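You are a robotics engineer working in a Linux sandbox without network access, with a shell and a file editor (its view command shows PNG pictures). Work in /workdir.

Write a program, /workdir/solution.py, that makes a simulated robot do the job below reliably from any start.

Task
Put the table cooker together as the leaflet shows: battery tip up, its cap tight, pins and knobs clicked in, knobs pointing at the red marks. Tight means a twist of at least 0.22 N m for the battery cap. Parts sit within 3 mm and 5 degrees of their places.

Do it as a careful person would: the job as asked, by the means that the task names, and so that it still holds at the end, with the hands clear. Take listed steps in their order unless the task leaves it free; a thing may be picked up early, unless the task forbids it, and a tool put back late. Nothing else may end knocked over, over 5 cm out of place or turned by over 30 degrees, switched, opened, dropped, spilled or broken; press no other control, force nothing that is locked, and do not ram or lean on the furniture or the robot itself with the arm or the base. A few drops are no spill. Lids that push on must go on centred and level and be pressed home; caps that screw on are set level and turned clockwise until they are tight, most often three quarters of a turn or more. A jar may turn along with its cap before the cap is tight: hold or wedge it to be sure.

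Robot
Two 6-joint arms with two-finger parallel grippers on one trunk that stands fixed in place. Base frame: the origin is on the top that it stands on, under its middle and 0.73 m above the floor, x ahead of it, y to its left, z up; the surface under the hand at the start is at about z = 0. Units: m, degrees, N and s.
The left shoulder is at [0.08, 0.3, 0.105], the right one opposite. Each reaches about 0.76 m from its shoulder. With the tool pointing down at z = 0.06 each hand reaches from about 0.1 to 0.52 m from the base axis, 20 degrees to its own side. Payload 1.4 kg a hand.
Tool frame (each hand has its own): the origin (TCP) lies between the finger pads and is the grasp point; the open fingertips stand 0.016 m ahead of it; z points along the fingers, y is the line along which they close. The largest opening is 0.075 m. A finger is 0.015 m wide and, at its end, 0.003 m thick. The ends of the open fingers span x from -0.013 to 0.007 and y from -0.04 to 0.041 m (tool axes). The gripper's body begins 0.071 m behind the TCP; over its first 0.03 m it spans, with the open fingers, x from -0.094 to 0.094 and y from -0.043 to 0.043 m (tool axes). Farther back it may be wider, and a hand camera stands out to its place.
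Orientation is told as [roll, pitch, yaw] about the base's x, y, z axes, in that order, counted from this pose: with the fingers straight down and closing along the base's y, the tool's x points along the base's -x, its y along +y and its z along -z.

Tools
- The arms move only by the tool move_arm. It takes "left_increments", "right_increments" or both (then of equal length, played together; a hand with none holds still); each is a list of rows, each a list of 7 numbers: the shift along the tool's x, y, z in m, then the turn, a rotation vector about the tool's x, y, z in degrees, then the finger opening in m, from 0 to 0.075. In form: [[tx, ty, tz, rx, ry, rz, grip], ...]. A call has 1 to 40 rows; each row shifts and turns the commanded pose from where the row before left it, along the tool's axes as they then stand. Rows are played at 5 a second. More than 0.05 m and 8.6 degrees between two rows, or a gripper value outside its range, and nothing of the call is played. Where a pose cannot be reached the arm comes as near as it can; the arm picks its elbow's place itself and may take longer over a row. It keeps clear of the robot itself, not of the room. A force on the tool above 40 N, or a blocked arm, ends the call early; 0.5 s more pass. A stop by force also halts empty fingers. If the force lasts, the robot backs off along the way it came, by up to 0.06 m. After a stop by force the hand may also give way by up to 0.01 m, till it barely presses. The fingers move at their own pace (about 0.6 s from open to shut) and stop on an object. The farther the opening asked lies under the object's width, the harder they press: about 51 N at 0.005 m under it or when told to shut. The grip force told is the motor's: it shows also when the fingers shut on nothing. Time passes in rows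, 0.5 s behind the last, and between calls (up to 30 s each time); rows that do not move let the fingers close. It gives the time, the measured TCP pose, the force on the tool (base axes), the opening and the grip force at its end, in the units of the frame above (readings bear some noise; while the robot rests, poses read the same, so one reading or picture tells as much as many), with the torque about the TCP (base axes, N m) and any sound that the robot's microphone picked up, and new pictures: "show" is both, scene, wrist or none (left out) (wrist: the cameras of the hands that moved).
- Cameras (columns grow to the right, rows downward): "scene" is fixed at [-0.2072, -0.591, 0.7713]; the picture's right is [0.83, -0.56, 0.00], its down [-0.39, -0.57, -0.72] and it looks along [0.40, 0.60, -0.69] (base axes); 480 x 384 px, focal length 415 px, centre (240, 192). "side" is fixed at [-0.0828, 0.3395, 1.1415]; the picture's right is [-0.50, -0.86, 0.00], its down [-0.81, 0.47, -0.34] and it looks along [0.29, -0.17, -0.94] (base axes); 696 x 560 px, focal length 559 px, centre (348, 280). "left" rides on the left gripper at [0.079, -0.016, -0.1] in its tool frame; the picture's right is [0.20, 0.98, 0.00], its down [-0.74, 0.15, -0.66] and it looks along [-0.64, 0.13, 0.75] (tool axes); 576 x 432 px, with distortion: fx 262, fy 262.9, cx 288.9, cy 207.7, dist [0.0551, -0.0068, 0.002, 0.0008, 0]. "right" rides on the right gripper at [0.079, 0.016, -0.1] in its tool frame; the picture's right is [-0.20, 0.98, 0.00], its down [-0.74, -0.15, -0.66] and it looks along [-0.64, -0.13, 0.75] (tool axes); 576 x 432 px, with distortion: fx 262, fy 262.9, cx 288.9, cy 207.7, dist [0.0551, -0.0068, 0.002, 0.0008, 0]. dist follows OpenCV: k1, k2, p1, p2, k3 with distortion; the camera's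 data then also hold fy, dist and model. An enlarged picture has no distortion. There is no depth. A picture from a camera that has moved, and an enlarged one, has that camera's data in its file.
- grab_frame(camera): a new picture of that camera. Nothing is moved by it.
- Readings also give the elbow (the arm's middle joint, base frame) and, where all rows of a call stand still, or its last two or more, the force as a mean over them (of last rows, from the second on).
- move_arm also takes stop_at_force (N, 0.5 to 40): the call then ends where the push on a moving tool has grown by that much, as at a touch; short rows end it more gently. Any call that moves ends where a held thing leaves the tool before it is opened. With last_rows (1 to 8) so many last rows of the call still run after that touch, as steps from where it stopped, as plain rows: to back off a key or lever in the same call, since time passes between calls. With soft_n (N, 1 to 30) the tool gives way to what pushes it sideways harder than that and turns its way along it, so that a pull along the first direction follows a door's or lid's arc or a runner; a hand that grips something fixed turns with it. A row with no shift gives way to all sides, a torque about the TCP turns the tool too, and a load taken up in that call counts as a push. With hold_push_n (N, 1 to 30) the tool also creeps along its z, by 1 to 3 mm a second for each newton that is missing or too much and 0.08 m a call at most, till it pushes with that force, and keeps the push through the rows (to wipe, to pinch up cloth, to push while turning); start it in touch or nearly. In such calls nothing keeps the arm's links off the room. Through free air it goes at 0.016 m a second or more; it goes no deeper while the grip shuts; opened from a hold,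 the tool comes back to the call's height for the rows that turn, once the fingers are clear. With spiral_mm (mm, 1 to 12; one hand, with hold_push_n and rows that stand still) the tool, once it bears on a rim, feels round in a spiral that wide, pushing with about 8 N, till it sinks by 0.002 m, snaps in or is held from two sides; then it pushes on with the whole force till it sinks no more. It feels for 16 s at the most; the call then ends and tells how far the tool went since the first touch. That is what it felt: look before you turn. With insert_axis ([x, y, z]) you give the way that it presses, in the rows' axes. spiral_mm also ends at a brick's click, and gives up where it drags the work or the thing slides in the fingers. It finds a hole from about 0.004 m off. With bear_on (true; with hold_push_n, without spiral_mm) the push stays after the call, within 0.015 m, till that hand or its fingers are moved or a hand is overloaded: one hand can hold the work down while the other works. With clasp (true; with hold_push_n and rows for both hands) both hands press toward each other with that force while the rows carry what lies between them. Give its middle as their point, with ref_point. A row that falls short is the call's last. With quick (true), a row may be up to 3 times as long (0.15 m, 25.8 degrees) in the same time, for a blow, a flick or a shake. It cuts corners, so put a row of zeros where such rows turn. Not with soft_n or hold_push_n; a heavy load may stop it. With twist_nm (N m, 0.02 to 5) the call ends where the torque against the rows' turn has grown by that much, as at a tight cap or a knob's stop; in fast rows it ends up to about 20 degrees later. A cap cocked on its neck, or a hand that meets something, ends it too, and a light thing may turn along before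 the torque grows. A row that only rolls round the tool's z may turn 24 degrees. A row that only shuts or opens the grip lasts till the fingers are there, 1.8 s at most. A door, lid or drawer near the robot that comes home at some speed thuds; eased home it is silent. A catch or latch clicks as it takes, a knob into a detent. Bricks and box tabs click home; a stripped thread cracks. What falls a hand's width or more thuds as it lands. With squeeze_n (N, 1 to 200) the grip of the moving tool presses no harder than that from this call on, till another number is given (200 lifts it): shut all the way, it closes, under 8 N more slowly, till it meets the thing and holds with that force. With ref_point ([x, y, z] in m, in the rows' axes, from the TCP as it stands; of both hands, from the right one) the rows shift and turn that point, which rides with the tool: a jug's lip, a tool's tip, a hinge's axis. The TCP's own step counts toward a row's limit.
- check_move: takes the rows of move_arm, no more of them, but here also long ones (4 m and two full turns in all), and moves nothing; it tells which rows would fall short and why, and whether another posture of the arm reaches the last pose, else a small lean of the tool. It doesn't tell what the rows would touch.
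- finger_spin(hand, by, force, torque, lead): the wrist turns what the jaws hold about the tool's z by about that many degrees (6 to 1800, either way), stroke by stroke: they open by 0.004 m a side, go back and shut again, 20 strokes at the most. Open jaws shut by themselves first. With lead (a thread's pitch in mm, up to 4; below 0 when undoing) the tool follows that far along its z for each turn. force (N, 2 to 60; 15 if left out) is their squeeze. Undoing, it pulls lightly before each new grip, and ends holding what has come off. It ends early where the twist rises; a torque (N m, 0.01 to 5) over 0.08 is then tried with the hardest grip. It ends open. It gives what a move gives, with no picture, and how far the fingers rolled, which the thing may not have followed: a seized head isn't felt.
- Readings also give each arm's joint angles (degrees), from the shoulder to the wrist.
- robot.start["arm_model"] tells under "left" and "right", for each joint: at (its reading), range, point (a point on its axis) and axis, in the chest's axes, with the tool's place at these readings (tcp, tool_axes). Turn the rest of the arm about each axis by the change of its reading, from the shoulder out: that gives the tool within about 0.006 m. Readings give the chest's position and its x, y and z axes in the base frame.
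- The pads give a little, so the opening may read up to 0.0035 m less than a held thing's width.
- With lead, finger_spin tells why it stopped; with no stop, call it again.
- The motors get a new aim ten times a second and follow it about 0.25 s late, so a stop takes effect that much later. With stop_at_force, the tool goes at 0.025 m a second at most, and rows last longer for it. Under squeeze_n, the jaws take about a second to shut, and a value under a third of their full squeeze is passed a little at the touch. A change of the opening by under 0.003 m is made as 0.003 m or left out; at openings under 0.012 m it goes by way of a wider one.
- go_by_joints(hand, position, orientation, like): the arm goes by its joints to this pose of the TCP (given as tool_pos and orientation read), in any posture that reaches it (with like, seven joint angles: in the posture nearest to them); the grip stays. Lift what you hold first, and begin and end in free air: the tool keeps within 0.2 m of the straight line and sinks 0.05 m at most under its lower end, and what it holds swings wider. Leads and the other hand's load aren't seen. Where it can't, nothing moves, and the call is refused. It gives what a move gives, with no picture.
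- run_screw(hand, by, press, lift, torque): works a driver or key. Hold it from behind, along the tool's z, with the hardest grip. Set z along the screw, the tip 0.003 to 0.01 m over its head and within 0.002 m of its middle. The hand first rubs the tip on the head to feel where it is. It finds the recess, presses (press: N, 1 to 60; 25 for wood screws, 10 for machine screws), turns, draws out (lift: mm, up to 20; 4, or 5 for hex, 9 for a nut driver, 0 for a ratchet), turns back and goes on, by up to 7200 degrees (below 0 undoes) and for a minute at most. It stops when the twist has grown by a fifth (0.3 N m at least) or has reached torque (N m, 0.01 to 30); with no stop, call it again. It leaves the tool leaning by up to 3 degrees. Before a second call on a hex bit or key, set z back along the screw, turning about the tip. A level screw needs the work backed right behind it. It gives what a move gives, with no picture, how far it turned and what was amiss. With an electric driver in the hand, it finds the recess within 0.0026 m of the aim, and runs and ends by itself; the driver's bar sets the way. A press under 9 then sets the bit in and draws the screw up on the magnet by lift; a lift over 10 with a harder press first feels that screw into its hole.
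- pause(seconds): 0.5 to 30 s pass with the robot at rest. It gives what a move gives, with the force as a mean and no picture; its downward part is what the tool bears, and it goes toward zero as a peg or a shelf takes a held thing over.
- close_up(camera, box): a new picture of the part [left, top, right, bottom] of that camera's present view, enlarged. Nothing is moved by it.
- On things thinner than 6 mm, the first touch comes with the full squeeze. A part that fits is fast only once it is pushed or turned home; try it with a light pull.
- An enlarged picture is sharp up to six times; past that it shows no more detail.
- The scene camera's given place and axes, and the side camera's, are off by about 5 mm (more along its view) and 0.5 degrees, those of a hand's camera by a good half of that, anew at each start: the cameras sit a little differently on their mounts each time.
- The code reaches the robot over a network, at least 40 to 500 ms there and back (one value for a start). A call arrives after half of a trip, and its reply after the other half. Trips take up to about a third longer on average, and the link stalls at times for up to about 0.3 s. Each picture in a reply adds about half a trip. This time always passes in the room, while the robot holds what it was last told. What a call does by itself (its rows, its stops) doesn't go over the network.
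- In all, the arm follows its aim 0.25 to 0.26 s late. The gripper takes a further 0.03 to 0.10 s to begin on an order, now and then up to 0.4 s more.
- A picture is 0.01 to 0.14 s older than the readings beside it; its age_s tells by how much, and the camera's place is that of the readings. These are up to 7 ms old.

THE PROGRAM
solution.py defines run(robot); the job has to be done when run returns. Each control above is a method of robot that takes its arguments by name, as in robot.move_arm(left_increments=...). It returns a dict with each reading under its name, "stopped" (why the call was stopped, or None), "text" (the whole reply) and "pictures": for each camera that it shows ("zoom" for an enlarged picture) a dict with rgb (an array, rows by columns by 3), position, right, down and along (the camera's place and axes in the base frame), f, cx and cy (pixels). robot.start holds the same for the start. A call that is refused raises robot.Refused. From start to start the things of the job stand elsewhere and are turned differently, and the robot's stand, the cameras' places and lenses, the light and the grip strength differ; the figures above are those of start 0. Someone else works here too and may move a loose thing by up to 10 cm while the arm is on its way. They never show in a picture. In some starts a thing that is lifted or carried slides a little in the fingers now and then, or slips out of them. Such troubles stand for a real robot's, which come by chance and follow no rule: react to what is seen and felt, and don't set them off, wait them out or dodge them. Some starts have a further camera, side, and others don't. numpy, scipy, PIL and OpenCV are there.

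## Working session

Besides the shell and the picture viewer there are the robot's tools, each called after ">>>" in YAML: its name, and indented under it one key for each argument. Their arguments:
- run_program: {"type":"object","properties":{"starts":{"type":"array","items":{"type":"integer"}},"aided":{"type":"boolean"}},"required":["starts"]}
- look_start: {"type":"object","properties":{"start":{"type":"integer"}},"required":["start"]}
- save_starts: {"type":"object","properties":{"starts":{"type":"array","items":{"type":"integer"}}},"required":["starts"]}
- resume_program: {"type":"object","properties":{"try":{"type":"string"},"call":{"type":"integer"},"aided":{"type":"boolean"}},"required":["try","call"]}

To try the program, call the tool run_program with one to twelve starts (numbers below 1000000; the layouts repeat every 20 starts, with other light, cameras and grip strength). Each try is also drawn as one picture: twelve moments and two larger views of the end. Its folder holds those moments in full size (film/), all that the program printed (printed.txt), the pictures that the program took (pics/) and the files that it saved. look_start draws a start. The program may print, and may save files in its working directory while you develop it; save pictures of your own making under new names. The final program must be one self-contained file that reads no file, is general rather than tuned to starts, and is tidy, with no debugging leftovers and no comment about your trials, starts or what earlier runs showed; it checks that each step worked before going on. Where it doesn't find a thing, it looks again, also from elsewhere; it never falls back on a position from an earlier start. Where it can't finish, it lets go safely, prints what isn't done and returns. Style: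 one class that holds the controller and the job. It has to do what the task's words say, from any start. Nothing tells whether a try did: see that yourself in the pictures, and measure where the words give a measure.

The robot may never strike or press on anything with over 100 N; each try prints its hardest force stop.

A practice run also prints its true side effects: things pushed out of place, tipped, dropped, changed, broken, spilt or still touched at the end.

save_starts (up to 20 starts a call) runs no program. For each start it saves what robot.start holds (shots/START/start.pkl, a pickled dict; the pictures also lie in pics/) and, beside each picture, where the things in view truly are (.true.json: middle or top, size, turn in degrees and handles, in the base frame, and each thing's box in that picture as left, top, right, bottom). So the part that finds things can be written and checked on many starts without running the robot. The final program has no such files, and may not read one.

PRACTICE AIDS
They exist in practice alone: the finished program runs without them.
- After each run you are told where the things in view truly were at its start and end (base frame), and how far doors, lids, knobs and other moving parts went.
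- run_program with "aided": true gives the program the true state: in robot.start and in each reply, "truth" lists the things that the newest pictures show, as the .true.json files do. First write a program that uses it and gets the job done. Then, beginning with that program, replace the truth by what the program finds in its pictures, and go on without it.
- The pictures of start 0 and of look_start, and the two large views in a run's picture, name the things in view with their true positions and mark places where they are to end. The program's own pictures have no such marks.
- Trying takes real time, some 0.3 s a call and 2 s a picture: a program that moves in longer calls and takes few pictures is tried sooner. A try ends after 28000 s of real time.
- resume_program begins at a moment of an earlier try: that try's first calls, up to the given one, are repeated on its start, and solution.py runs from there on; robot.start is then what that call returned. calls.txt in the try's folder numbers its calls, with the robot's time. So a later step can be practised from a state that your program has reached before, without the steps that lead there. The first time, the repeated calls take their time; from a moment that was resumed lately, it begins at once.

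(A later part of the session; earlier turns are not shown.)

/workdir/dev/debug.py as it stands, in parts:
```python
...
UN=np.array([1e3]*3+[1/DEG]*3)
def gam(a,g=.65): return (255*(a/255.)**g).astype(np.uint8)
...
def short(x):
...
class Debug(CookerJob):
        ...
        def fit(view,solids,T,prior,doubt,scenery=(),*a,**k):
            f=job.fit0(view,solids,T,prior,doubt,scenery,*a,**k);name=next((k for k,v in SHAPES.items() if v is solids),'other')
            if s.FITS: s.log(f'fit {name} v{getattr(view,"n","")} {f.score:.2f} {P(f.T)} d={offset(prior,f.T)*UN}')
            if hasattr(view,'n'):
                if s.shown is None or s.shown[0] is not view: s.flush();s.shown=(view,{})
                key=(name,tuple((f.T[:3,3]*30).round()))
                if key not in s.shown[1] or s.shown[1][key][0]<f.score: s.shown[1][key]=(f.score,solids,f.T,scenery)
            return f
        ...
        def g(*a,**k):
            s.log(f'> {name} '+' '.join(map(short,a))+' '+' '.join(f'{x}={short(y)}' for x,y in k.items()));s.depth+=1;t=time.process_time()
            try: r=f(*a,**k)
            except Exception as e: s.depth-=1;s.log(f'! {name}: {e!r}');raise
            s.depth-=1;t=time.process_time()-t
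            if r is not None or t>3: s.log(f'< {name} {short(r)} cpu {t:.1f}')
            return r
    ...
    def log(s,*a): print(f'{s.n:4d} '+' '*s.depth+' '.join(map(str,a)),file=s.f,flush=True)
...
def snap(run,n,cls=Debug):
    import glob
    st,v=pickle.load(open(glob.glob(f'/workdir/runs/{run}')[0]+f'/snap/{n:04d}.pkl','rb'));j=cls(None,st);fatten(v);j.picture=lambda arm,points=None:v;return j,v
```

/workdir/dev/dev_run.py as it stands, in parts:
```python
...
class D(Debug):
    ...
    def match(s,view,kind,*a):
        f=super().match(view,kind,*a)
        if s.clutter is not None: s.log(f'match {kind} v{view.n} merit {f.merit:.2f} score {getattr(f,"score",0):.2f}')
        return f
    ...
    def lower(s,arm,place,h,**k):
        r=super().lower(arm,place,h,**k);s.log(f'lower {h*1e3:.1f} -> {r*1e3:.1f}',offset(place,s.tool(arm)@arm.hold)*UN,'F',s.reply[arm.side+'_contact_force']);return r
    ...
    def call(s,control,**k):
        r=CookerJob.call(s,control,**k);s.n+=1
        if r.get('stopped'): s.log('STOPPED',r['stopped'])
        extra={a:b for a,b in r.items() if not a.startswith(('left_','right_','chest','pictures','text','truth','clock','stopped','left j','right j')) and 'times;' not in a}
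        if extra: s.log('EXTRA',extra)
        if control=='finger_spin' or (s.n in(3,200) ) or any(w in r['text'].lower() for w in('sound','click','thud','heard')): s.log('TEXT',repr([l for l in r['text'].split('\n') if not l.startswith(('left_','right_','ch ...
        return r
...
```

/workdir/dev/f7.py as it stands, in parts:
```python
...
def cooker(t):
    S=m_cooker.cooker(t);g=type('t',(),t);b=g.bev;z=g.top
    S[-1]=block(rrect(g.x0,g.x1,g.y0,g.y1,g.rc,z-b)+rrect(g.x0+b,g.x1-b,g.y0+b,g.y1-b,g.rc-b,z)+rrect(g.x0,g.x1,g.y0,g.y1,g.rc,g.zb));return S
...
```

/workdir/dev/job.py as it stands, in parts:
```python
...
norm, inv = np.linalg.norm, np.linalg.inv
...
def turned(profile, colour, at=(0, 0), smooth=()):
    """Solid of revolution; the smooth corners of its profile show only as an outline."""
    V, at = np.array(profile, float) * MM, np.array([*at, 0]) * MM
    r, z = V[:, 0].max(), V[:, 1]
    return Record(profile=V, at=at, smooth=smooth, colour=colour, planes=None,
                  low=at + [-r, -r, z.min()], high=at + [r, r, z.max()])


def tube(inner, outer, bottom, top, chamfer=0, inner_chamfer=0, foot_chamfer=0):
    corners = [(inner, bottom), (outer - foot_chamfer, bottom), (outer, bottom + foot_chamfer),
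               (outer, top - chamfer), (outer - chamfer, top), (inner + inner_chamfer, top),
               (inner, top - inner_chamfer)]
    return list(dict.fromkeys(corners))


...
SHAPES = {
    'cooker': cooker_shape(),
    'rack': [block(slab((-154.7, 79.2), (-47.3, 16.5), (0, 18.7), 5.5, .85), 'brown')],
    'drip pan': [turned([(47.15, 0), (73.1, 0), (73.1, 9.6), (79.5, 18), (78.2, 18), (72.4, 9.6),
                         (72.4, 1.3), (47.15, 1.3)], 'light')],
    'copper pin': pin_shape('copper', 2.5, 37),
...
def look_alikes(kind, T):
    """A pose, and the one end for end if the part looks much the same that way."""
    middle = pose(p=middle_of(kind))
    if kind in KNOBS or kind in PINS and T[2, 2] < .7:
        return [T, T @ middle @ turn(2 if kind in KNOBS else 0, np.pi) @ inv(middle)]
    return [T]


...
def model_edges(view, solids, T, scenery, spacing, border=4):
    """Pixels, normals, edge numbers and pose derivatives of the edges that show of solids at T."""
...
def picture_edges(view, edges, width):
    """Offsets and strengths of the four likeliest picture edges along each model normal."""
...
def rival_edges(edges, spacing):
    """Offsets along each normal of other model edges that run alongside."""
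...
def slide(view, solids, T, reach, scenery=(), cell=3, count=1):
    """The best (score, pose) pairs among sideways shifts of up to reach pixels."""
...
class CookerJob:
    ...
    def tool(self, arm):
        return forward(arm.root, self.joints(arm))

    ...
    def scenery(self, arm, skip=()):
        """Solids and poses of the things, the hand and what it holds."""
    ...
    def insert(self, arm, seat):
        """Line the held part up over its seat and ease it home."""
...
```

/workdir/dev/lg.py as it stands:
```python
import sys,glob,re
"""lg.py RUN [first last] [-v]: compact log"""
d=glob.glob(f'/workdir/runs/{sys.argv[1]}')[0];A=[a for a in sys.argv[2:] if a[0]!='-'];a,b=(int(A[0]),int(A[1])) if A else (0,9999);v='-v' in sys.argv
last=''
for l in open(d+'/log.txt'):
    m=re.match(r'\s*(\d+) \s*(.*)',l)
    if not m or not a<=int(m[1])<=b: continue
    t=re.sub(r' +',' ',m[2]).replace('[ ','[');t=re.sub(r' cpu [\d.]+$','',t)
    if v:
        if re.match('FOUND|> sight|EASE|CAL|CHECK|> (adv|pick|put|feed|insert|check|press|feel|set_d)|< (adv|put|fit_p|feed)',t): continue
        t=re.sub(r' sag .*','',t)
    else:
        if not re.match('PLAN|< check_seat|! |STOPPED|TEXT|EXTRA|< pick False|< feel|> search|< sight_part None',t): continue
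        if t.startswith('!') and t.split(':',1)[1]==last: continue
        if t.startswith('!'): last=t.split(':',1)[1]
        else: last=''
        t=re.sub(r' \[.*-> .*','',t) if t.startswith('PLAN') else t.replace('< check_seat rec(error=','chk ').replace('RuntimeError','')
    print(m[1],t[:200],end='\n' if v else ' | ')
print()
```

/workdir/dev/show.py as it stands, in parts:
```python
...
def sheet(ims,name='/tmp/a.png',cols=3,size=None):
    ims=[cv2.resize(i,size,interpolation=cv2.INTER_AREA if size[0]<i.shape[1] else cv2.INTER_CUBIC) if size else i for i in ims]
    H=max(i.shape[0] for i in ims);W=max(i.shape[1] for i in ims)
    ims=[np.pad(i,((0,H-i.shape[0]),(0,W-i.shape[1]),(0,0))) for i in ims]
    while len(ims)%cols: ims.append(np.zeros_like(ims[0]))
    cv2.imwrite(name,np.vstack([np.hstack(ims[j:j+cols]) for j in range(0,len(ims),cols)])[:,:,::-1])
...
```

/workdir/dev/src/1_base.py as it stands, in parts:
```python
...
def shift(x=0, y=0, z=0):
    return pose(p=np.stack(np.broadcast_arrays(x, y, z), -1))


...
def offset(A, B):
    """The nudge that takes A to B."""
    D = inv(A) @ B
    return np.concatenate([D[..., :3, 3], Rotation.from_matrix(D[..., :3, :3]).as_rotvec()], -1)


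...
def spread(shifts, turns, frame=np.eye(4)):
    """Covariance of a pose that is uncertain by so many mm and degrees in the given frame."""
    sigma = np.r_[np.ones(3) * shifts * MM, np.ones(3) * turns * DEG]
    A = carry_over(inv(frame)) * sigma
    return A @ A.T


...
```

```bash
cd /workdir/dev
python - <<'EOF'
s=open('lg.py').read()
s=s.replace("    if v:\n","    if re.match(\"EXTRA {'(taken|stops so)|TEXT\",t): continue\n    t=t.replace('hand out of reach, approached as far as the arm can','OOR');t=re.sub(r'stopped in row.*limit at|\\(the readings.*','',t)\n    if v:\n")
open('lg.py','w').write(s)
s=open('dev_run.py').read()
s=s.replace("'left j','right j'))","'left j','right j','taken','stops so'))").replace("""control=='finger_spin' or (s.n in(3,200) ) or any(w in r['text'].lower() for w in('sound','click','thud','heard')): s.log('TEXT',""","""control=='finger_spin': s.log('SPIN',""")
open('dev_run.py','w').write(s)
EOF
for s in 41 43 47 50; do grep CHECKP ../runs/016_start$s/log.txt | awk '{printf "%s:%s r%s c%s t%d | ",$3,$1,$5,$7,$9}'; echo; done; python lg.py 016_start43 | cut -c1-900;  python lg.py 016_start47 0 305 | cut -c1-1500
```

```text
survey:99 r274 c47 t298 | 00:135 r387 c52 t403 | 01:329 r1399 c75 t997 | 02:354 r1540 c97 t1078 | 03:389 r1703 c104 t1170 | 04:416 r1829 c108 t1239 | 05:470 r2158 c114 t1384 | 06:616 r3330 c161 t1917 | 07:665 r3535 c166 t2044 | 08:693 r3642 c173 t2120 | 
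survey:137 r332 c63 t336 | 00:171 r438 c67 t423 | 
survey:99 r224 c47 t220 | 00:132 r321 c52 t301 | 01:135 r336 c59 t315 | 02:209 r567 c81 t535 | 03:245 r679 c89 t616 | 04:275 r767 c93 t680 | 05:304 r861 c97 t747 | 06:340 r1000 c104 t835 | 07:340 r1001 c105 t835 | 08:397 r1243 c118 t970 | 09:731 r4795 c154 t1857 | 10:760 r4880 c159 t1925 | 11:788 r4983 c163 t1986 | 
survey:120 r295 c53 t301 | 00:187 r482 c62 t465 | 01:187 r488 c68 t465 | 02:245 r669 c84 t626 | 03:272 r751 c92 t691 | 04:308 r911 c96 t782 | 
46 > search arr(200, 304) list19  | 137 PLAN drip pan right final=True c0.3 t27 | 171 chk [-0.41 -1.59 -0.68 -0.01 -0.12 0. ],merit=0.6967) | 171 PLAN copper pin left final=True c4.0 t-45 | 200 < feel_round 0.008408 | 217 < feel_round 0.008071 | 234 < feel_round 0.007523 | 237 ! insert: ('the copper pin does not go in') | 249 PLAN copper pin left final=True c4.0 t-45 | 278 < feel_round 0.007944 | 295 < feel_round 0.00814 | 312 < feel_round 0.007916 | 315 ! insert: ('the copper pin does not go in') | 327 PLAN copper pin left final=True c4.0 t-45 | 355 < feel_round 0.00698 | 370 < feel_round 0.007875 | 387 < feel_round 0.007859 | 390 ! insert: ('the copper pin does not go in') | 395 ! set_down: Refused('row 4 steps farther than a row can; nothing moved') | 
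43 > search arr(200, 304) list19  | 99 PLAN drip pan right final=True c0.3 t27 | 132 chk [-0.68 -2.28 -0.19 -0.09 0.17 0. ],merit=0.6621) | 132 PLAN copper pin left final=False c4.0 t90 | 135 < pick False | 135 PLAN copper pin NONE | 135 PLAN white pin left final=True c13.3 t60 | 147 ! insert: ('the white pin is not in the hand as it should be') | 158 PLAN white pin left final=True c3.9 t-45 | 164 < pick False | 164 > search arr(200, 304) (white pin)  | 181 PLAN white pin left final=True c3.9 t-45 | 187 < pick False | 187 > search arr(200, 304) (white pin)  | 191 PLAN white pin left final=True c3.9 t-45 | 198 < pick False | 198 > search arr(200, 304) (white pin)  | 203 PLAN white pin left final=True c3.9 t-45 | 209 < pick False | 209 PLAN burner head left final=True c0.4 t10 | 217 < pick False | 217 PLAN burner head left final=True c0.4 t10 | 245 chk [0.13 -0.12 -0.46 -0.01 -0.06 0. ],merit=0.7261) | 245 PLAN flame ring left final=True c0.2 t10 | 275 chk [-0.24 0.14 0.93 0.11 -0.12 -0. ],merit=0.7836) | 275 PLAN crown left final=True c1.5 t10 | 304 chk [0.09 0.28 -0.41 0.4 -0.22 0. ],merit=0.838) | 304 PLAN ring cover left final=True c1.6 t-20 | 
```

```bash
cd /workdir/dev; python lg.py 016_start43 186 203 -v | cut -c1-130; python lg.py 016_start50 209 216 -v| cut -c1-130;  python lg.py 016_start50 126 133 -v| cut -c1-130; python lg.py 016_start47 132 148 -v| cut -c1-130; python - <<'EOF'
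import cv2
from show import sheet
sheet([cv2.imread(f'/workdir/runs/016_start{s}/ov/{n:04d}.jpg')[:,:,::-1] for s,n in[(43,188),(43,189),(50,215),(50,132),(47,135),(47,147),(47,164),(41,477)]],'/tmp/a.png',4,(432,324))
EOF
```

```text
186 settle x2 [-1.13 0.92 1.64 -0.08 0.32 0.02]
187 match copper pin v187 merit 0.74 score 0.84
187 load change [0.05 0.09 0.05 0.21 -0.08 -0.09] vs plan (tool) [-0.22 0.35 0.13] opening 9.4
188 < sight_seat [257.1 194.5 61.2 yaw 94.1 tilt 0.9]
193 settle x5 [0.92 -0.26 -0.14 -0.14 -0.29 0.04]
194 lower 4.0 -> 8.1 [-0.59 -0.92 8.11 -0.3 0.51 0.17] F [0.9, 0.3, 1.7]
195 lower 0.1 -> 6.9 [-1.34 -1.09 6.92 -0.07 1. 0.17] F [0.8, 4.5, 4.1]
196 lower -1.1 -> 6.9 [-1. -1.08 6.88 -0. 1.2 0.41] F [-0.3, -0.3, 4.5]
200 < feel_round 0.008408
201 lower 0.4 -> 8.2 [-1.02 -0.94 8.17 0.29 1.19 0.53] F [-0.4, 2.6, 5.1]
202 lower 21.0 -> 19.1 [0.96 0.4 19.1 0.04 0.2 0.15] F [0.8, 0.5, -1.9]
203 match copper pin v203 merit 0.72 score 0.81
203 load change [-0.6 0. 0.12 -0.09 1.26 -0.02] vs plan (tool) [0.29 0.37 0.47] opening 9.4

209 PLAN white pin left final=True c4.0 t-45 [356.4 -106.0 5.5 yaw -83.4 tilt 90.0] -> [311.9 142.3 62.0 yaw -154.3 tilt 0.0]
211 match white pin v211 merit 0.54 score 0.78
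211 < sight_part [359.0 -105.2 7.7 yaw 160.1 tilt 90.3]
213 settle x1 [0.46 1.01 1.1 -0.32 0.03 0.2 ]
214 match white pin v214 merit 0.27 score 0.78
215 < pick False
215 > search arr(200, 304) (white pin) 

127 settle x2 [0.62 -0.09 -0.27 -0.25 0.24 -0.1 ]
128 grip 0.0 2.2 60.1
130 match drip pan v130 merit 0.66 score 0.76
130 load change [-3.42 -0.91 0.42 -0.23 -0.15 -1.28] vs plan (tool) [-2.26 0.36 -0.23] opening 2.2
130 < pick True
132 match drip pan v132 merit 0.34 score 0.73
132 match drip pan v132 merit 0.35 score 0.74
132 ! insert: RuntimeError('the drip pan is not in the hand as it should be')
132 ! put: RuntimeError('the drip pan is not in the hand as it should be')
132 ! advance: RuntimeError('the drip pan is not in the hand as it should be')
132 > recover 

132 match drip pan v132 merit 0.66 score 0.78
132 < check_seat rec(error=[-0.68 -2.28 -0.19 -0.09 0.17 0. ],merit=0.6621)
132 > fit_part copper pin[312.6 525.2 5.5 yaw -6.2 tilt 90.0] 
132 PLAN copper pin left final=False c4.0 t90 [312.6 525.2 5.5 yaw -6.2 tilt 90.0] -> [237.4 -3.7 5.5 yaw -160.0 tilt 90.0]
135 match copper pin v135 merit 0.73 score 0.74
135 < sight_part [348.4 522.7 3.9 yaw -6.6 tilt 91.1]
135 < pick False
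135 PLAN copper pin NONE
135 > fit_part white pin[424.6 541.2 5.5 yaw -76.8 tilt 90.0] 
135 PLAN white pin left final=True c13.3 t60 [424.6 541.2 5.5 yaw -76.8 tilt 90.0] -> [285.2 179.5 62.0 yaw 18.5 tilt 0.0]
137 match white pin v137 merit 0.76 score 0.81
137 < sight_part [424.8 541.6 6.5 yaw 103.2 tilt 91.2]
139 settle x1 [-0.45 0.37 2.46 0.1 0.42 -0.03]
140 match white pin v140 merit 0.66 score 0.82
140 < sight_part [424.2 541.6 7.0 yaw 103.1 tilt 91.2]
142 settle x2 [0.33 -0.12 -0.1 0.01 0.02 -0.06]
143 grip 0.0 9.9 53.9
145 match white pin v145 merit 0.52 score 0.79
145 match white pin v145 merit 0.53 score 0.79
145 load change [0.77 0.27 -1.28 -0.65 -0.01 0.3 ] vs plan (tool) [0.95 -0.27 1.31] opening 9.9
145 < pick True
147 match white pin v147 merit 0.29 score 0.80
147 match white pin v147 merit 0.29 score 0.80
147 ! insert: RuntimeError('the white pin is not in the hand as it should be')
147 ! put: RuntimeError('the white pin is not in the hand as it should be')
147 ! advance: RuntimeError('the white pin is not in the hand as it should be')
147 > recover 
[ WARN:0@0.350] global loadsave.cpp:275 findDecoder imread_('/workdir/runs/016_start43/ov/0189.jpg'): can't open/read file: check file path/integrity
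Traceback (most recent call last):
  File "<stdin>", line 3, in <module>
TypeError: 'NoneType' object is not subscriptable
```

```bash
cd /workdir/dev; cat > ovl.py <<'EOF'
import sys,glob,cv2;sys.path.insert(0,'/workdir/dev')
from show import sheet
"""ovl.py RUN s:n s:n ..."""
F=[glob.glob(f'/workdir/runs/{sys.argv[1]}*start{a.split(":")[0]}')[0]+f'/ov/{int(a.split(":")[1]):04d}.jpg' for a in sys.argv[2:]];w=576 if len(F)<4 else 432
sheet([cv2.imread(f)[:,:,::-1] for f in F],'/tmp/a.png',min(len(F),1750//w),(w,w*3//4))
EOF
python ovl.py 016 43:187 43:188 50:214 50:132 47:135 47:147 47:163 41:477; python lg.py 016_start41 470 477 -v| cut -c1-130; python lg.py 016_start41 606 616 -v| cut -c1-130;  python lg.py 016_start47 322 334 -v| cut -c1-130
```

```text
470 match crown v470 merit 0.53 score 0.56
470 < check_seat rec(error=[0.12 0.17 0.07 0.28 -0.58 0. ],merit=0.5255)
470 > fit_part ring cover[344.7 567.3 0.0 yaw 0.0 tilt 0.0] 
470 PLAN ring cover left final=True c0.4 t10 [344.7 567.3 0.0 yaw -20.0 tilt 0.0] -> [259.7 252.0 83.0 yaw -11.8 tilt 0.0]
472 match ring cover v472 merit 0.46 score 0.56
472 < sight_part [343.9 568.8 2.1 yaw -0.0 tilt 1.1]
475 settle x2 [2.19 0.55 12.43 0.82 0.11 0.21]
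476 match ring cover v476 merit 0.28 score 0.42
477 < pick False
477 > search arr(200, 304) (ring cover) 

607 settle x3 [-0.39 -0. 0.21 -0.01 0.18 -0.15]
608 lower 11.0 -> 10.9 [-0.67 0.25 10.87 0.09 0.03 -0.02] F [1.3, 0.3, -1.1]
609 lower -3.0 -> -2.0 [0.36 0.5 -2.01 0.11 -0.17 -0.13] F [2.4, -0.5, 0.4]
609 < insert None
611 grip 75.0 75.1 0.1
613 < sight_seat [260.3 253.7 83.1 yaw -11.9 tilt 0.1]
614 match ring cover v614 merit 0.58 score 0.59
614 < check_seat rec(error=[-0.23 0.14 -2.7 0.61 -3.69 -0. ],merit=0.5822)
614 PLAN ring cover left final=True c0.2 t10 [259.5 252.2 80.3 yaw -41.9 tilt 3.7] -> [259.7 252.0 83.0 yaw -11.8 tilt 0.0]
616 match ring cover v616 merit 0.63 score 0.65
616 < sight_part [260.5 252.2 80.3 yaw -29.3 tilt 4.2]
616 < pick False
616 > fit_part crown cover[449.4 -282.9 0.0 yaw 0.0 tilt 0.0] 
616 PLAN crown cover right final=False c0.5 t0 [449.4 -282.9 0.0 yaw 110.0 tilt 0.0] -> [250.0 -40.0 0.0 yaw 0.0 tilt 0.0]

322 < sight_seat [313.0 205.9 82.7 yaw -141.7 tilt 1.5]
324 settle x2 [0.12 0.15 0.06 0.16 0.05 -0.07]
325 lower 11.0 -> 11.6 [-0.36 -0.34 11.61 0.22 0.16 0.13] F [-1.1, -1.5, -1.1]
326 lower -3.0 -> 4.1 [-2.82 -0.16 4.18 0.76 0.97 0.03] F [0.0, -1.5, 2.8]
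327 lower -3.0 -> 4.0 [-2.62 -0.07 4.07 0.76 0.97 0.03] F [-3.1, 1.3, 1.3]
329 grip 75.0 74.8 0.0
331 < sight_seat [312.8 205.5 82.0 yaw -141.0 tilt 0.7]
332 match ring cover v332 merit 0.57 score 0.58
332 < check_seat rec(error=[-1.42 0.85 3.06 4.91 0.31 -0.01],merit=0.5653)
332 PLAN ring cover left final=True c0.2 t10 [313.5 205.0 86.1 yaw 28.6 tilt 4.9] -> [311.8 204.8 83.0 yaw -21.5 tilt 0.0]
334 match ring cover v334 merit 0.62 score 0.64
334 < sight_part [313.5 207.3 85.7 yaw -102.6 tilt 5.8]
334 < pick False
334 PLAN ring cover left final=True c0.2 t10 [313.5 207.3 85.7 yaw -72.8 tilt 5.8] -> [311.8 204.8 83.0 yaw -21.5 tilt 0.0]
[ WARN:0@0.213] global loadsave.cpp:275 findDecoder imread_('/workdir/runs/016_start41/ov/0477.jpg'): can't open/read file: check file path/integrity
Traceback (most recent call last):
  File "/workdir/dev/ovl.py", line 5, in <module>
    sheet([cv2.imread(f)[:,:,::-1] for f in F],'/tmp/a.png',min(len(F),1750//w),(w,w*3//4))
           ~~~~~~~~~~~~~^^^^^^^^^^
TypeError: 'NoneType' object is not subscriptable
```

View /tmp/a.png

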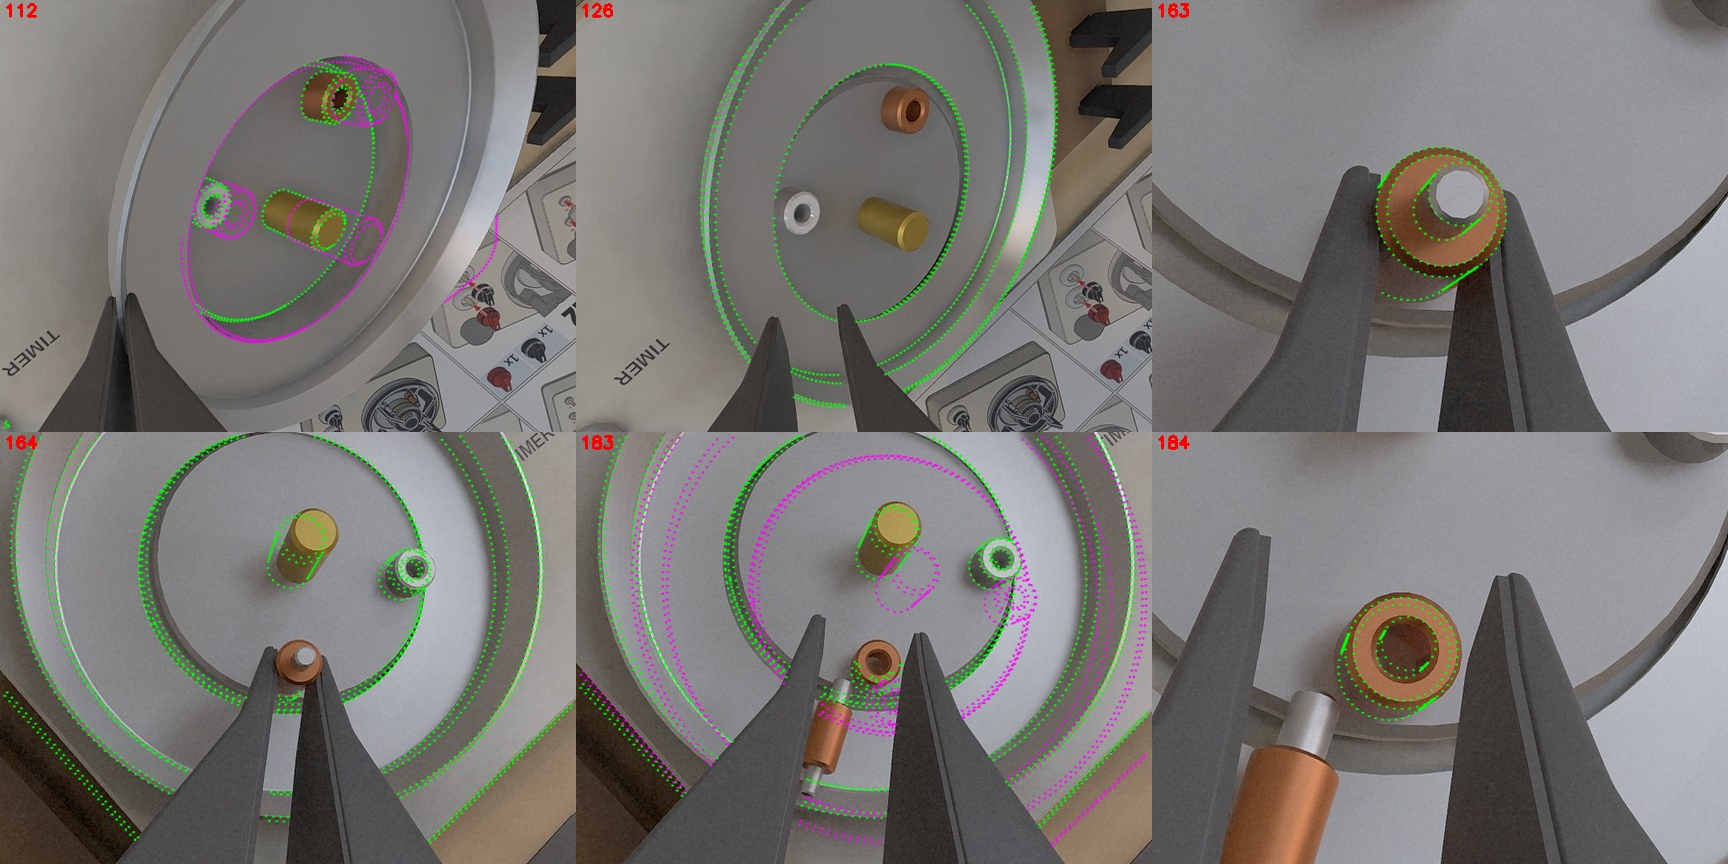

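```bash
cd /workdir/dev; cat > ovl.py <<'EOF'
import sys,glob,cv2;sys.path.insert(0,'/workdir/dev')
from show import sheet
"""ovl.py RUN s:n s:n ..."""
F=[min(glob.glob(f'/workdir/runs/{sys.argv[1]}*start{a.split(":")[0]}/ov/*.jpg'),key=lambda f:abs(int(f[-8:-4])+.1-int(a.split(":")[1]))) for a in sys.argv[2:]];w=576 if len(F)<4 else 432
sheet([cv2.imread(f)[:,:,::-1] for f in F],'/tmp/a.png',min(len(F),1750//w),(w,w*3//4))
EOF
python ovl.py 016 43:187 50:214 50:132 47:147 41:472 41:476 47:321 47:332
```

```text
(no output)
```

View /tmp/a.png

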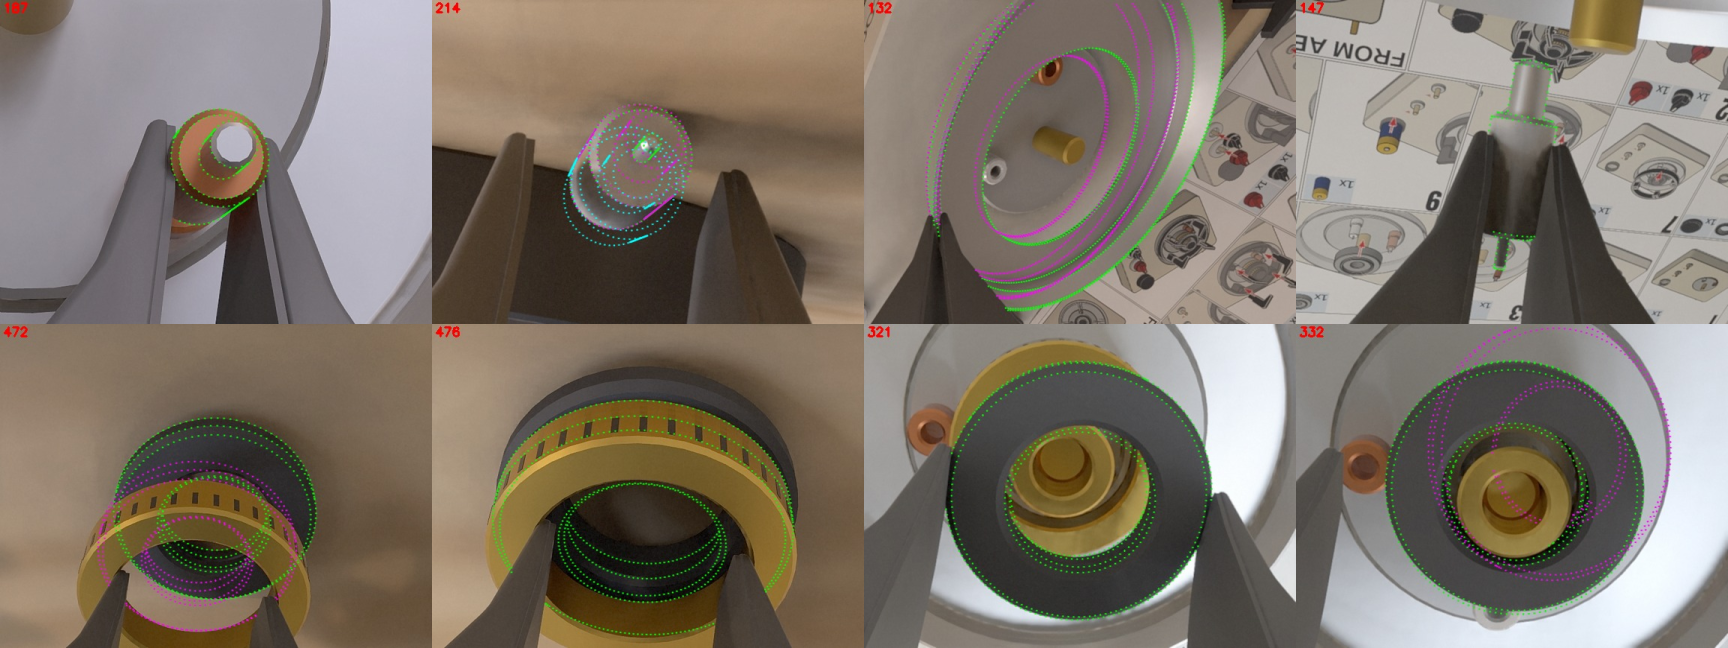

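```bash
cd /workdir/dev; python lg.py 016_start47 408 424 -v| cut -c1-120;python lg.py 016_start47 440 452 -v| cut -c1-120; python lg.py 016_start47 802 812 -v| cut -c1-120; python ovl.py 016 47:322 47:415 47:424 47:443 47:444 47:805 47:806 41:706
```

```text
409 match pot rest v409 merit 0.64 score 0.71
409 load change [-0.88 -0.15 1.45 0.21 -0.52 -0.26] vs plan (tool) [-0.59 -0.12 -1.29] opening 5.4
410 < sight_seat [266.5 165.3 63.0 yaw 43.2 tilt 0.3]
412 settle x2 [1.06 1.56 0.07 0.04 -0.09 0.24]
413 match pot rest v413 merit 0.61 score 0.72
413 match pot rest v413 merit 0.61 score 0.72
413 load change [-0.48 -0.08 0.52 0.01 -0.02 0.14] vs plan (tool) [-0.19 -0.19 -1.87] opening 5.4
414 < sight_seat [267.2 165.9 63.1 yaw 43.5 tilt 0.2]
415 settle x1 [0.07 -0.05 -0.45 -0.08 -0.05 0.01]
416 lower 10.5 -> 12.1 [-2.66 0.53 12.08 -0.43 0.34 0.01] F [-0.8, 0.4, -0.3]
417 lower 4.1 -> 6.0 [-2.82 0.33 5.96 -0.23 0.54 0.03] F [-1.5, 0.6, -1.4]
418 lower -3.0 -> 2.3 [-3.05 -0.08 2.3 -0.63 0.43 0.07] F [0.8, -1.4, 4.7]
419 lower -3.0 -> 2.3 [-2.83 -0.14 2.3 -0.63 0.43 -0.03] F [-1.6, 0.1, 1.9]
421 grip 20.0 20.4 0.1
423 < sight_seat [266.5 165.4 63.4 yaw 43.2 tilt 0.3]
424 match pot rest v424 merit 0.75 score 0.76
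424 < check_seat rec(error=[-3.56 0.17 0.22 -0.1 -0.26 0.42],merit=0.7506)
424 PLAN pot rest left final=True c1.1 t10 [360.2 371.2 4.0 yaw -92.4 tilt 0.0] -> [269.1 164.2 64.1 yaw 43.5 tilt 0.0]

442 settle x5 [3.02 -5.53 -2.9 -0.65 -0.64 0.17]
443 match pot rest v443 merit 0.54 score 0.71
443 match pot rest v443 merit 0.54 score 0.71
443 load change [-1.1 -0.06 1.81 0.03 -0.66 1.44] vs plan (tool) [-1.81 -0.1 -4.43] opening 5.4
444 < sight_seat [267.8 165.3 62.5 yaw 43.5 tilt 0.2]
449 settle x5 [5.72 -5.78 -9.17 0.35 -0.9 0.02]
450 lower 10.5 -> 25.8 [-5.7 5.82 25.78 -1.05 0.5 -0. ] F [-2.3, 3.9, 23.6]

802 < sight_seat [269.7 245.1 64.0 yaw -45.5 tilt 0.4]
805 settle x3 [-0.26 -0.04 -0.01 -0.13 0.25 0.02]
806 match pot rest v806 merit 0.57 score 0.68
806 match pot rest v806 merit 0.57 score 0.68
806 load change [-0.32 0.08 0.32 0.18 0.09 0.14] vs plan (tool) [-0.77 -0.32 -4.13] opening 5.4
807 < sight_seat [270.0 245.9 63.6 yaw -45.2 tilt 0.4]
808 settle x1 [0.05 0.04 -0.89 -0.03 0.1 -0.18]
809 lower 10.5 -> 17.8 [0.68 -0.29 17.76 0.26 -0.9 0.09] F [0.3, -0.1, 5.8]
810 lower 9.8 -> 17.8 [0.9 -0.13 17.78 0.37 -1.09 0.11] F [0.2, -0.1, 6.6]
```

View /tmp/a.png

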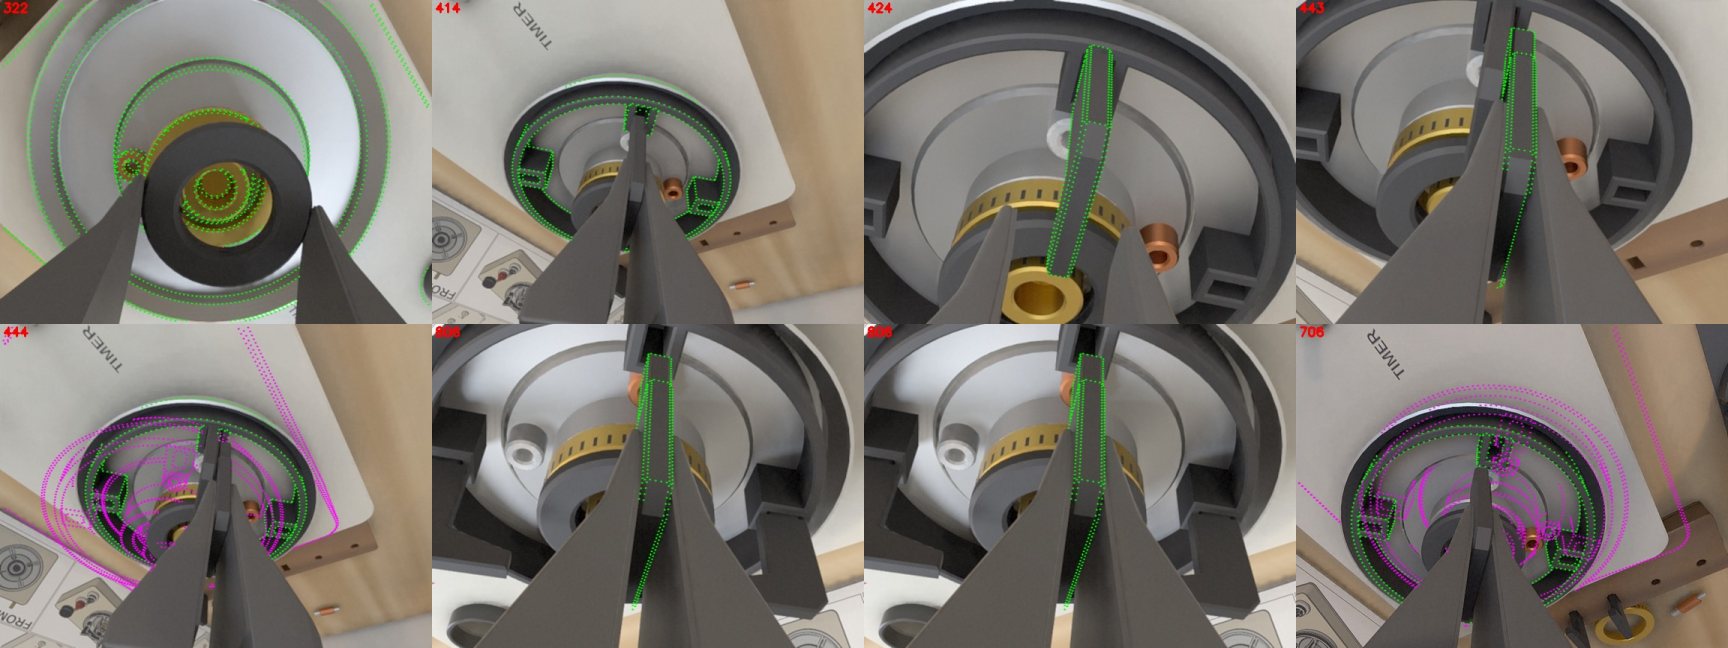

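```bash
cd /workdir/dev; cat > /tmp/t.py <<'EOF'
import sys,os;sys.path.insert(0,'/workdir/dev');os.chdir('/tmp')
from debug import *
from show import sheet
ims=[]
for s,n in[(47,321),(47,311),(41,588),(41,599)]:
    import glob
    n=min((int(f[-8:-4]) for f in glob.glob(f'/workdir/runs/016_start{s}/snap/*')),key=lambda k:abs(k-n))
    j,v=snap(f'016_start{s}',n);ims.append(gam(v.rgb,.45));print(n)
sheet(ims,'/tmp/a.png',2)
j,v=snap('016_start47',807);arm=j.left
seat=j.cooker.T@j.parts[12].seat
for n in (802,807,898,903,983,988,1075,1175,1180):
  try: j,v=snap('016_start47',n)
  except: continue
  arm=j.left;g=j.parts[8];R=[p for p in j.parts if p.kind=='pot rest' and p.done]
  sc=j.scenery(arm,[g]);f=max((fit(v,SHAPES['wind guard'],T,g.T,spread(5,.6),sc,(5,3,2,1.3,1)) for _,T in slide(v,SHAPES['wind guard'],g.T,40,sc,count=2)),key=lambda f:f.score)
  for p in R:
    T=f.T@inv(g.seat)@p.seat@shift(-.002);r=fit(v,SHAPES['pot rest'],T,T,spread((2,.3,.3),(1,1,1)),j.scenery(arm,[p])[-2:],(5,3,2,1.3,1));print(n,round(f.score,2),round(r.score,2),offset(T@shift(.002),r.T)*UN)
EOF
python /tmp/t.py
```

```text
321
310
587
598
802 0.8 0.62 [-2.07  0.03 -0.03 -0.07 -0.47  0.06]
802 0.8 0.39 [ 0.05 -0.06 -0.05 -0.02  0.18 -0.  ]
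807 0.79 0.61 [-2.42  0.03 -0.04  0.06 -0.18  0.1 ]
807 0.79 0 [-2. -0.  0. -0.  0.  0.]
```

View /tmp/a.png

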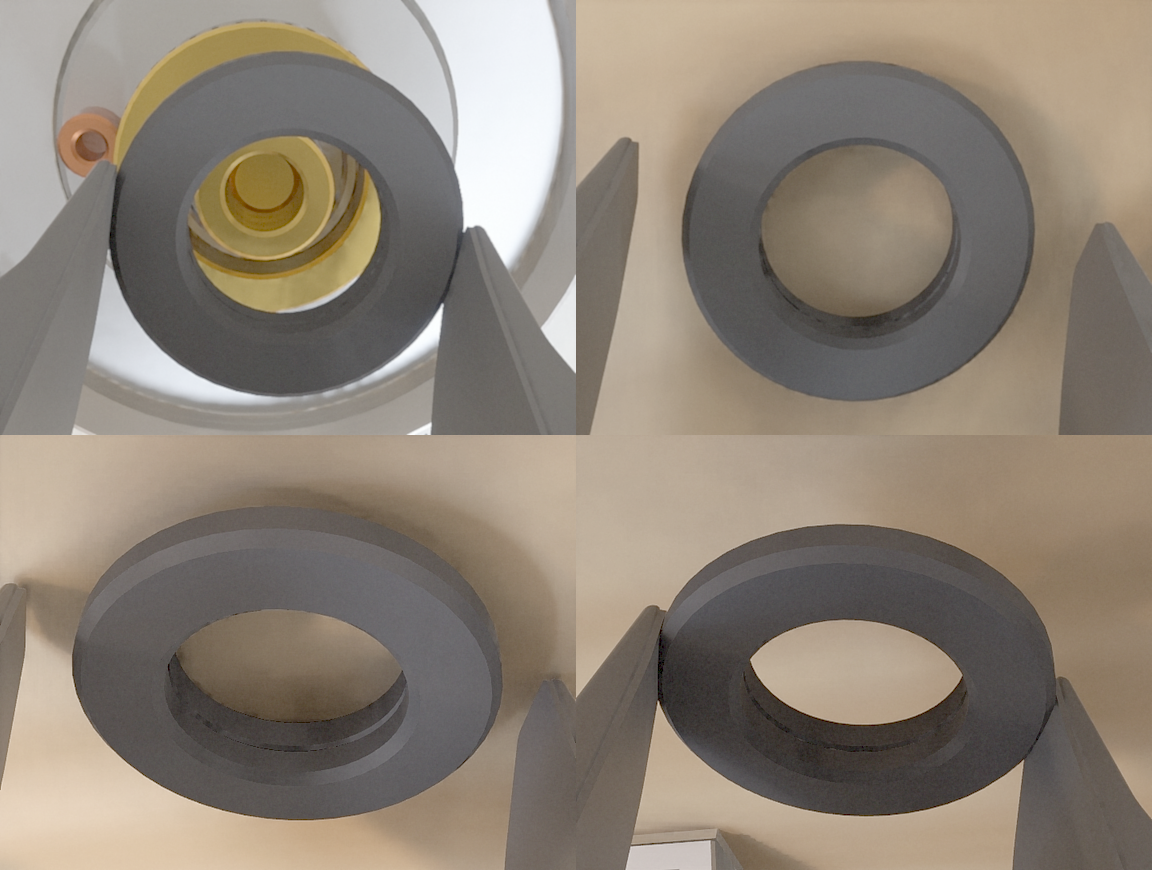

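```bash
cd /workdir/dev; cat > refine.py <<'EOF'
import sys,os,glob,re;sys.path.insert(0,'/workdir/dev');os.chdir('/tmp')
from debug import *
def views(kind,runs,limit=24):
    out=[]
    for d in sorted(sum((glob.glob(f'/workdir/runs/{r}*') for r in runs),[])):
        for n in sorted({int(m) for m in re.findall(rf'match {kind} v(\d+)',open(d+'/log.txt').read())}): out.append((os.path.basename(d),n))
    if len(out)>limit: out=[out[i] for i in np.linspace(0,len(out)-1,limit).astype(int)]
    V=[]
    for d,n in out:
        j,v=snap(d,n);job.fit=job.fit0;arm=next(a for a in j.arms if a.side==v.arm.side)
        P_=[p for p in j.parts if p.kind==kind and p.T is not None and not p.done]
        if not P_: continue
        p=arm.part or P_[0];T=j.tool(arm)@arm.hold if arm.part else p.T
        if p.kind!=kind: continue
        sc=j.scenery(arm,[p])[-1:] if arm.part else j.scenery(arm,[p]);f=j.match(v,kind,look_alikes(kind,T),.012,sc,spread(5,2));v.labels=None
        if getattr(f,'score',0)>.5: V.append([v,f.T,sc,T,bool(arm.part)])
    return V
def refine(make,x0,V,names,free,its=6):
    x=np.array(x0,float)
    for it in range(its):
        S=make(*x);w=(3,2,1.5,1.2,1,1,1,1)[it];H=np.eye(len(x))/.5**2;g=H@(np.array(x0)-x);sc=[]
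        for i in range(len(x)):
            if names[i] not in free: H[i,i]=1e9;g[i]=0
        prof=np.vstack([s.profile for s in S]);dp=[(np.vstack([s.profile for s in make(*(x+.01*e))])-prof)/.01 for e in np.eye(len(x))]
        for e in V:
            v,T,scn,T0,_=e;D=spread(5,1.5);f=job.fit0(v,S,T,T0,D,scn,(2,1.3,1));e[1]=T=f.T;sc.append(f.score)
            E=model_edges(v,S,T,scn,4);off,st=picture_edges(v,E,w);riv=rival_edges(E,4)
            own=np.exp(-.5*(off/w)**2);oth=np.exp(-.5*((off[...,None]-riv[:,None])/w)**2).sum(2);vo=st*own/(own+oth+.3);tot=vo.sum(1)+1e-9;r=(vo*off).sum(1)/tot
            rz=np.c_[norm(E.points[:,:2],axis=1),E.points[:,2]];d,k=cKDTree(prof).query(rz);U=E.points*[1,1,0]/(rz[:,:1]+1e-9)
            Js=np.stack([(E.J[:,:3]*(U*q[k,:1]+Z*q[k,1:])).sum(1) for q in dp],1);W=np.minimum(tot,.8)/2*(d<1e-5)
            A=(E.J.T*W)@E.J+inv(D);B=(E.J.T*W)@Js;H+=(Js.T*W)@Js-B.T@np.linalg.solve(A,B);g+=(Js.T*W)@r-B.T@np.linalg.solve(A,(E.J.T*W)@r-inv(D)@offset(T0,T))
        x+=np.linalg.solve(H,g)*1.3
        if it in(0,its-1): print(' score',np.mean(sc).round(3),' '.join(f'{n}={a:.2f}' for n,a in zip(names,x)))
    return x
M={'ring cover':(lambda ro,ri,c,ci,cb,z,si:[turned([(ri+cb,z),(ro-cb,z),(ro,z+cb),(ro,12-c),(ro-c,12),(ri+ci,12),(ri,12-ci),(ri,z+cb)],'dark'),turned(tube(si,19.5,0,z),'dark')],[29.5,16,1.6,1.6,1.,6,16.5],'ro ri c ci cb z si','ro'),
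'flame ring':(lambda ro,ri,c,ci,cb,h:[turned(tube(ri,ro,0,h,c,ci,cb),'brass')],[28.6,20.2,.8,.8,.8,12],'ro ri c ci cb h','ro'),
'crown':(lambda ro,ri,c,ci,cb,h:[turned(tube(ri,ro,0,h,c,ci,cb),'brass')],[13,7.45,.8,.8,.8,22],'ro ri c ci cb h','ro'),
'crown cover':(lambda ro,c,cb,z,rp:[turned(tube(0,ro,z,14,c,0,cb),'dark'),turned(tube(0,rp,0,z),'dark')],[14.5,1.5,.8,7,6.75],'ro c cb z rp','ro'),
'burner head':(lambda ro,ri,c,ci,cb,z,so,si,h,cs:[turned([(ri,0),(ro-cb,0),(ro,cb),(ro,z-c),(ro-c,z),(so,z),(so,h-cs),(so-cs,h),(si+cs,h),(si,h-cs),(si,z),(ri+ci,z),(ri,z-ci)],'light')],[28,7.45,1,1,1,16,20,17,20,.7],'ro ri c ci cb z so si h cs','ro'),
'drip pan':(lambda ri,ro,wi,z,fo,fi,h,t:[turned([(ri,0),(ro,0),(ro,z),(fo,h),(fi,h),(wi,z),(wi,t),(ri,t)],'light')],[47.15,73.1,72.4,9.6,79.5,78.2,18,1.3],'ri ro wi z fo fi h t','fo'),
'copper pin':(lambda r,c,a,b,rs,cs,rt,L:[turned([(0,0),(rs-cs,0),(rs,cs),(rs,a),(0,a)],None),turned(tube(0,r,a,b,c,0,c),'copper'),turned(tube(0,rt,b,L),None)],[5.5,.8,9,29,3,.8,2.5,37],'r c a b rs cs rt L','r a'),
'battery':(lambda r,z,h,c,rn,H:[turned(tube(0,r,0,z),'blue'),turned(tube(0,r,z,h,c),'brass'),turned(tube(0,rn,h,H),None)],[16.5,42,59,.5,4.5,61],'r z h c rn H','r'),
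'cap':(lambda r,h,c,cb:[turned(tube(0,r,0,h,c,0,cb),'dark')],[22.5,17.6,.9,.3],'r h c cb','r'),
'collar':(lambda ri,r,h,c,ci:[turned(tube(ri,r,0,h,c,ci),'light',smooth=(2,3))],[11.55,22,8,1.8,.3],'ri r h c ci','r'),
}
if __name__=='__main__':
    for kind in sys.argv[2:]:
        V=views(kind,sys.argv[1].split(','));mk,x0,names,fixed=M[kind];names=names.split();print(kind,len(V));refine(mk,x0,V,names,set(names)-set(fixed.split()))
EOF
(python refine.py 016 'ring cover' 'flame ring' crown 'copper pin' > /tmp/o1 2>&1 &  python refine.py 016 'crown cover' 'burner head' 'drip pan' > /tmp/o2 2>&1; wait); cat /tmp/o1 /tmp/o2
```

```text
ring cover 14
 score 0.481 ro=29.50 ri=16.22 c=1.55 ci=1.57 cb=0.96 z=5.60 si=16.70
 score 0.636 ro=29.50 ri=16.96 c=1.51 ci=1.51 cb=1.64 z=4.82 si=17.32
flame ring 18
 score 0.786 ro=28.60 ri=20.12 c=0.84 ci=0.74 cb=0.20 h=11.14
 score 0.847 ro=28.60 ri=20.18 c=0.84 ci=0.81 cb=0.03 h=10.99
crown 19
 score 0.844 ro=13.00 ri=7.35 c=0.84 ci=0.84 cb=0.33 h=21.37
 score 0.855 ro=13.00 ri=7.44 c=0.82 ci=0.82 cb=0.05 h=21.17
copper pin 24
Traceback (most recent call last):
  File "/workdir/dev/refine.py", line 48, in <module>
    V=views(kind,sys.argv[1].split(','));mk,x0,names,fixed=M[kind];names=names.split();print(kind,len(V));refine(mk,x0,V,names,set(names)-set(fixed.split()))
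                                                                                                          ~~~~~~^^^^^^^^^^^^^^^^^^^^^^^^^^^^^^^^^^^^^^^^^^^^^
  File "/workdir/dev/refine.py", line 27, in refine
    E=model_edges(v,S,T,scn,4);off,st=picture_edges(v,E,w);riv=rival_edges(E,4)
                                      ~~~~~~~~~~~~~^^^^^^^
  File "/workdir/dev/job.py", line 684, in picture_edges
    tones = sum(sample(smoothed(view, .7 if width < 3 else 1.2), lines + a * aside) for a in (-1.5, 0, 1.5))
  File "/workdir/dev/job.py", line 684, in <genexpr>
    tones = sum(sample(smoothed(view, .7 if width < 3 else 1.2), lines + a * aside) for a in (-1.5, 0, 1.5))
                ~~~~~~^^^^^^^^^^^^^^^^^^^^^^^^^^^^^^^^^^^^^^^^^^^^^^^^^^^^^^^^^^^^^
  File "/workdir/dev/job.py", line 647, in sample
    values = cv2.remap(image, grid[..., 0], grid[..., 1], cv2.INTER_LINEAR, borderMode=cv2.BORDER_REPLICATE)
cv2.error: OpenCV(4.12.0) /io/opencv/modules/imgproc/src/imgwarp.cpp:1703: error: (-215:Assertion failed) !_map1.empty() in function 'remap'

crown cover 10
 score 0.78 ro=14.50 c=1.52 cb=0.68 z=6.88 rp=6.75
 score 0.869 ro=14.50 c=1.52 cb=0.65 z=6.85 rp=6.75
burner head 16
 score 0.789 ro=28.00 ri=7.30 c=1.02 ci=1.05 cb=0.01 z=15.12 so=19.97 si=16.93 h=18.97 cs=0.67
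 score 0.801 ro=28.00 ri=7.43 c=1.05 ci=1.03 cb=0.06 z=15.05 so=20.01 si=16.92 h=19.03 cs=0.74
drip pan 24
 score 0.73 ri=46.82 ro=73.54 wi=72.56 z=9.29 fo=79.50 fi=78.28 h=18.04 t=0.78
 score 0.749 ri=47.09 ro=73.08 wi=72.31 z=10.02 fo=79.50 fi=78.07 h=18.50 t=1.51
```

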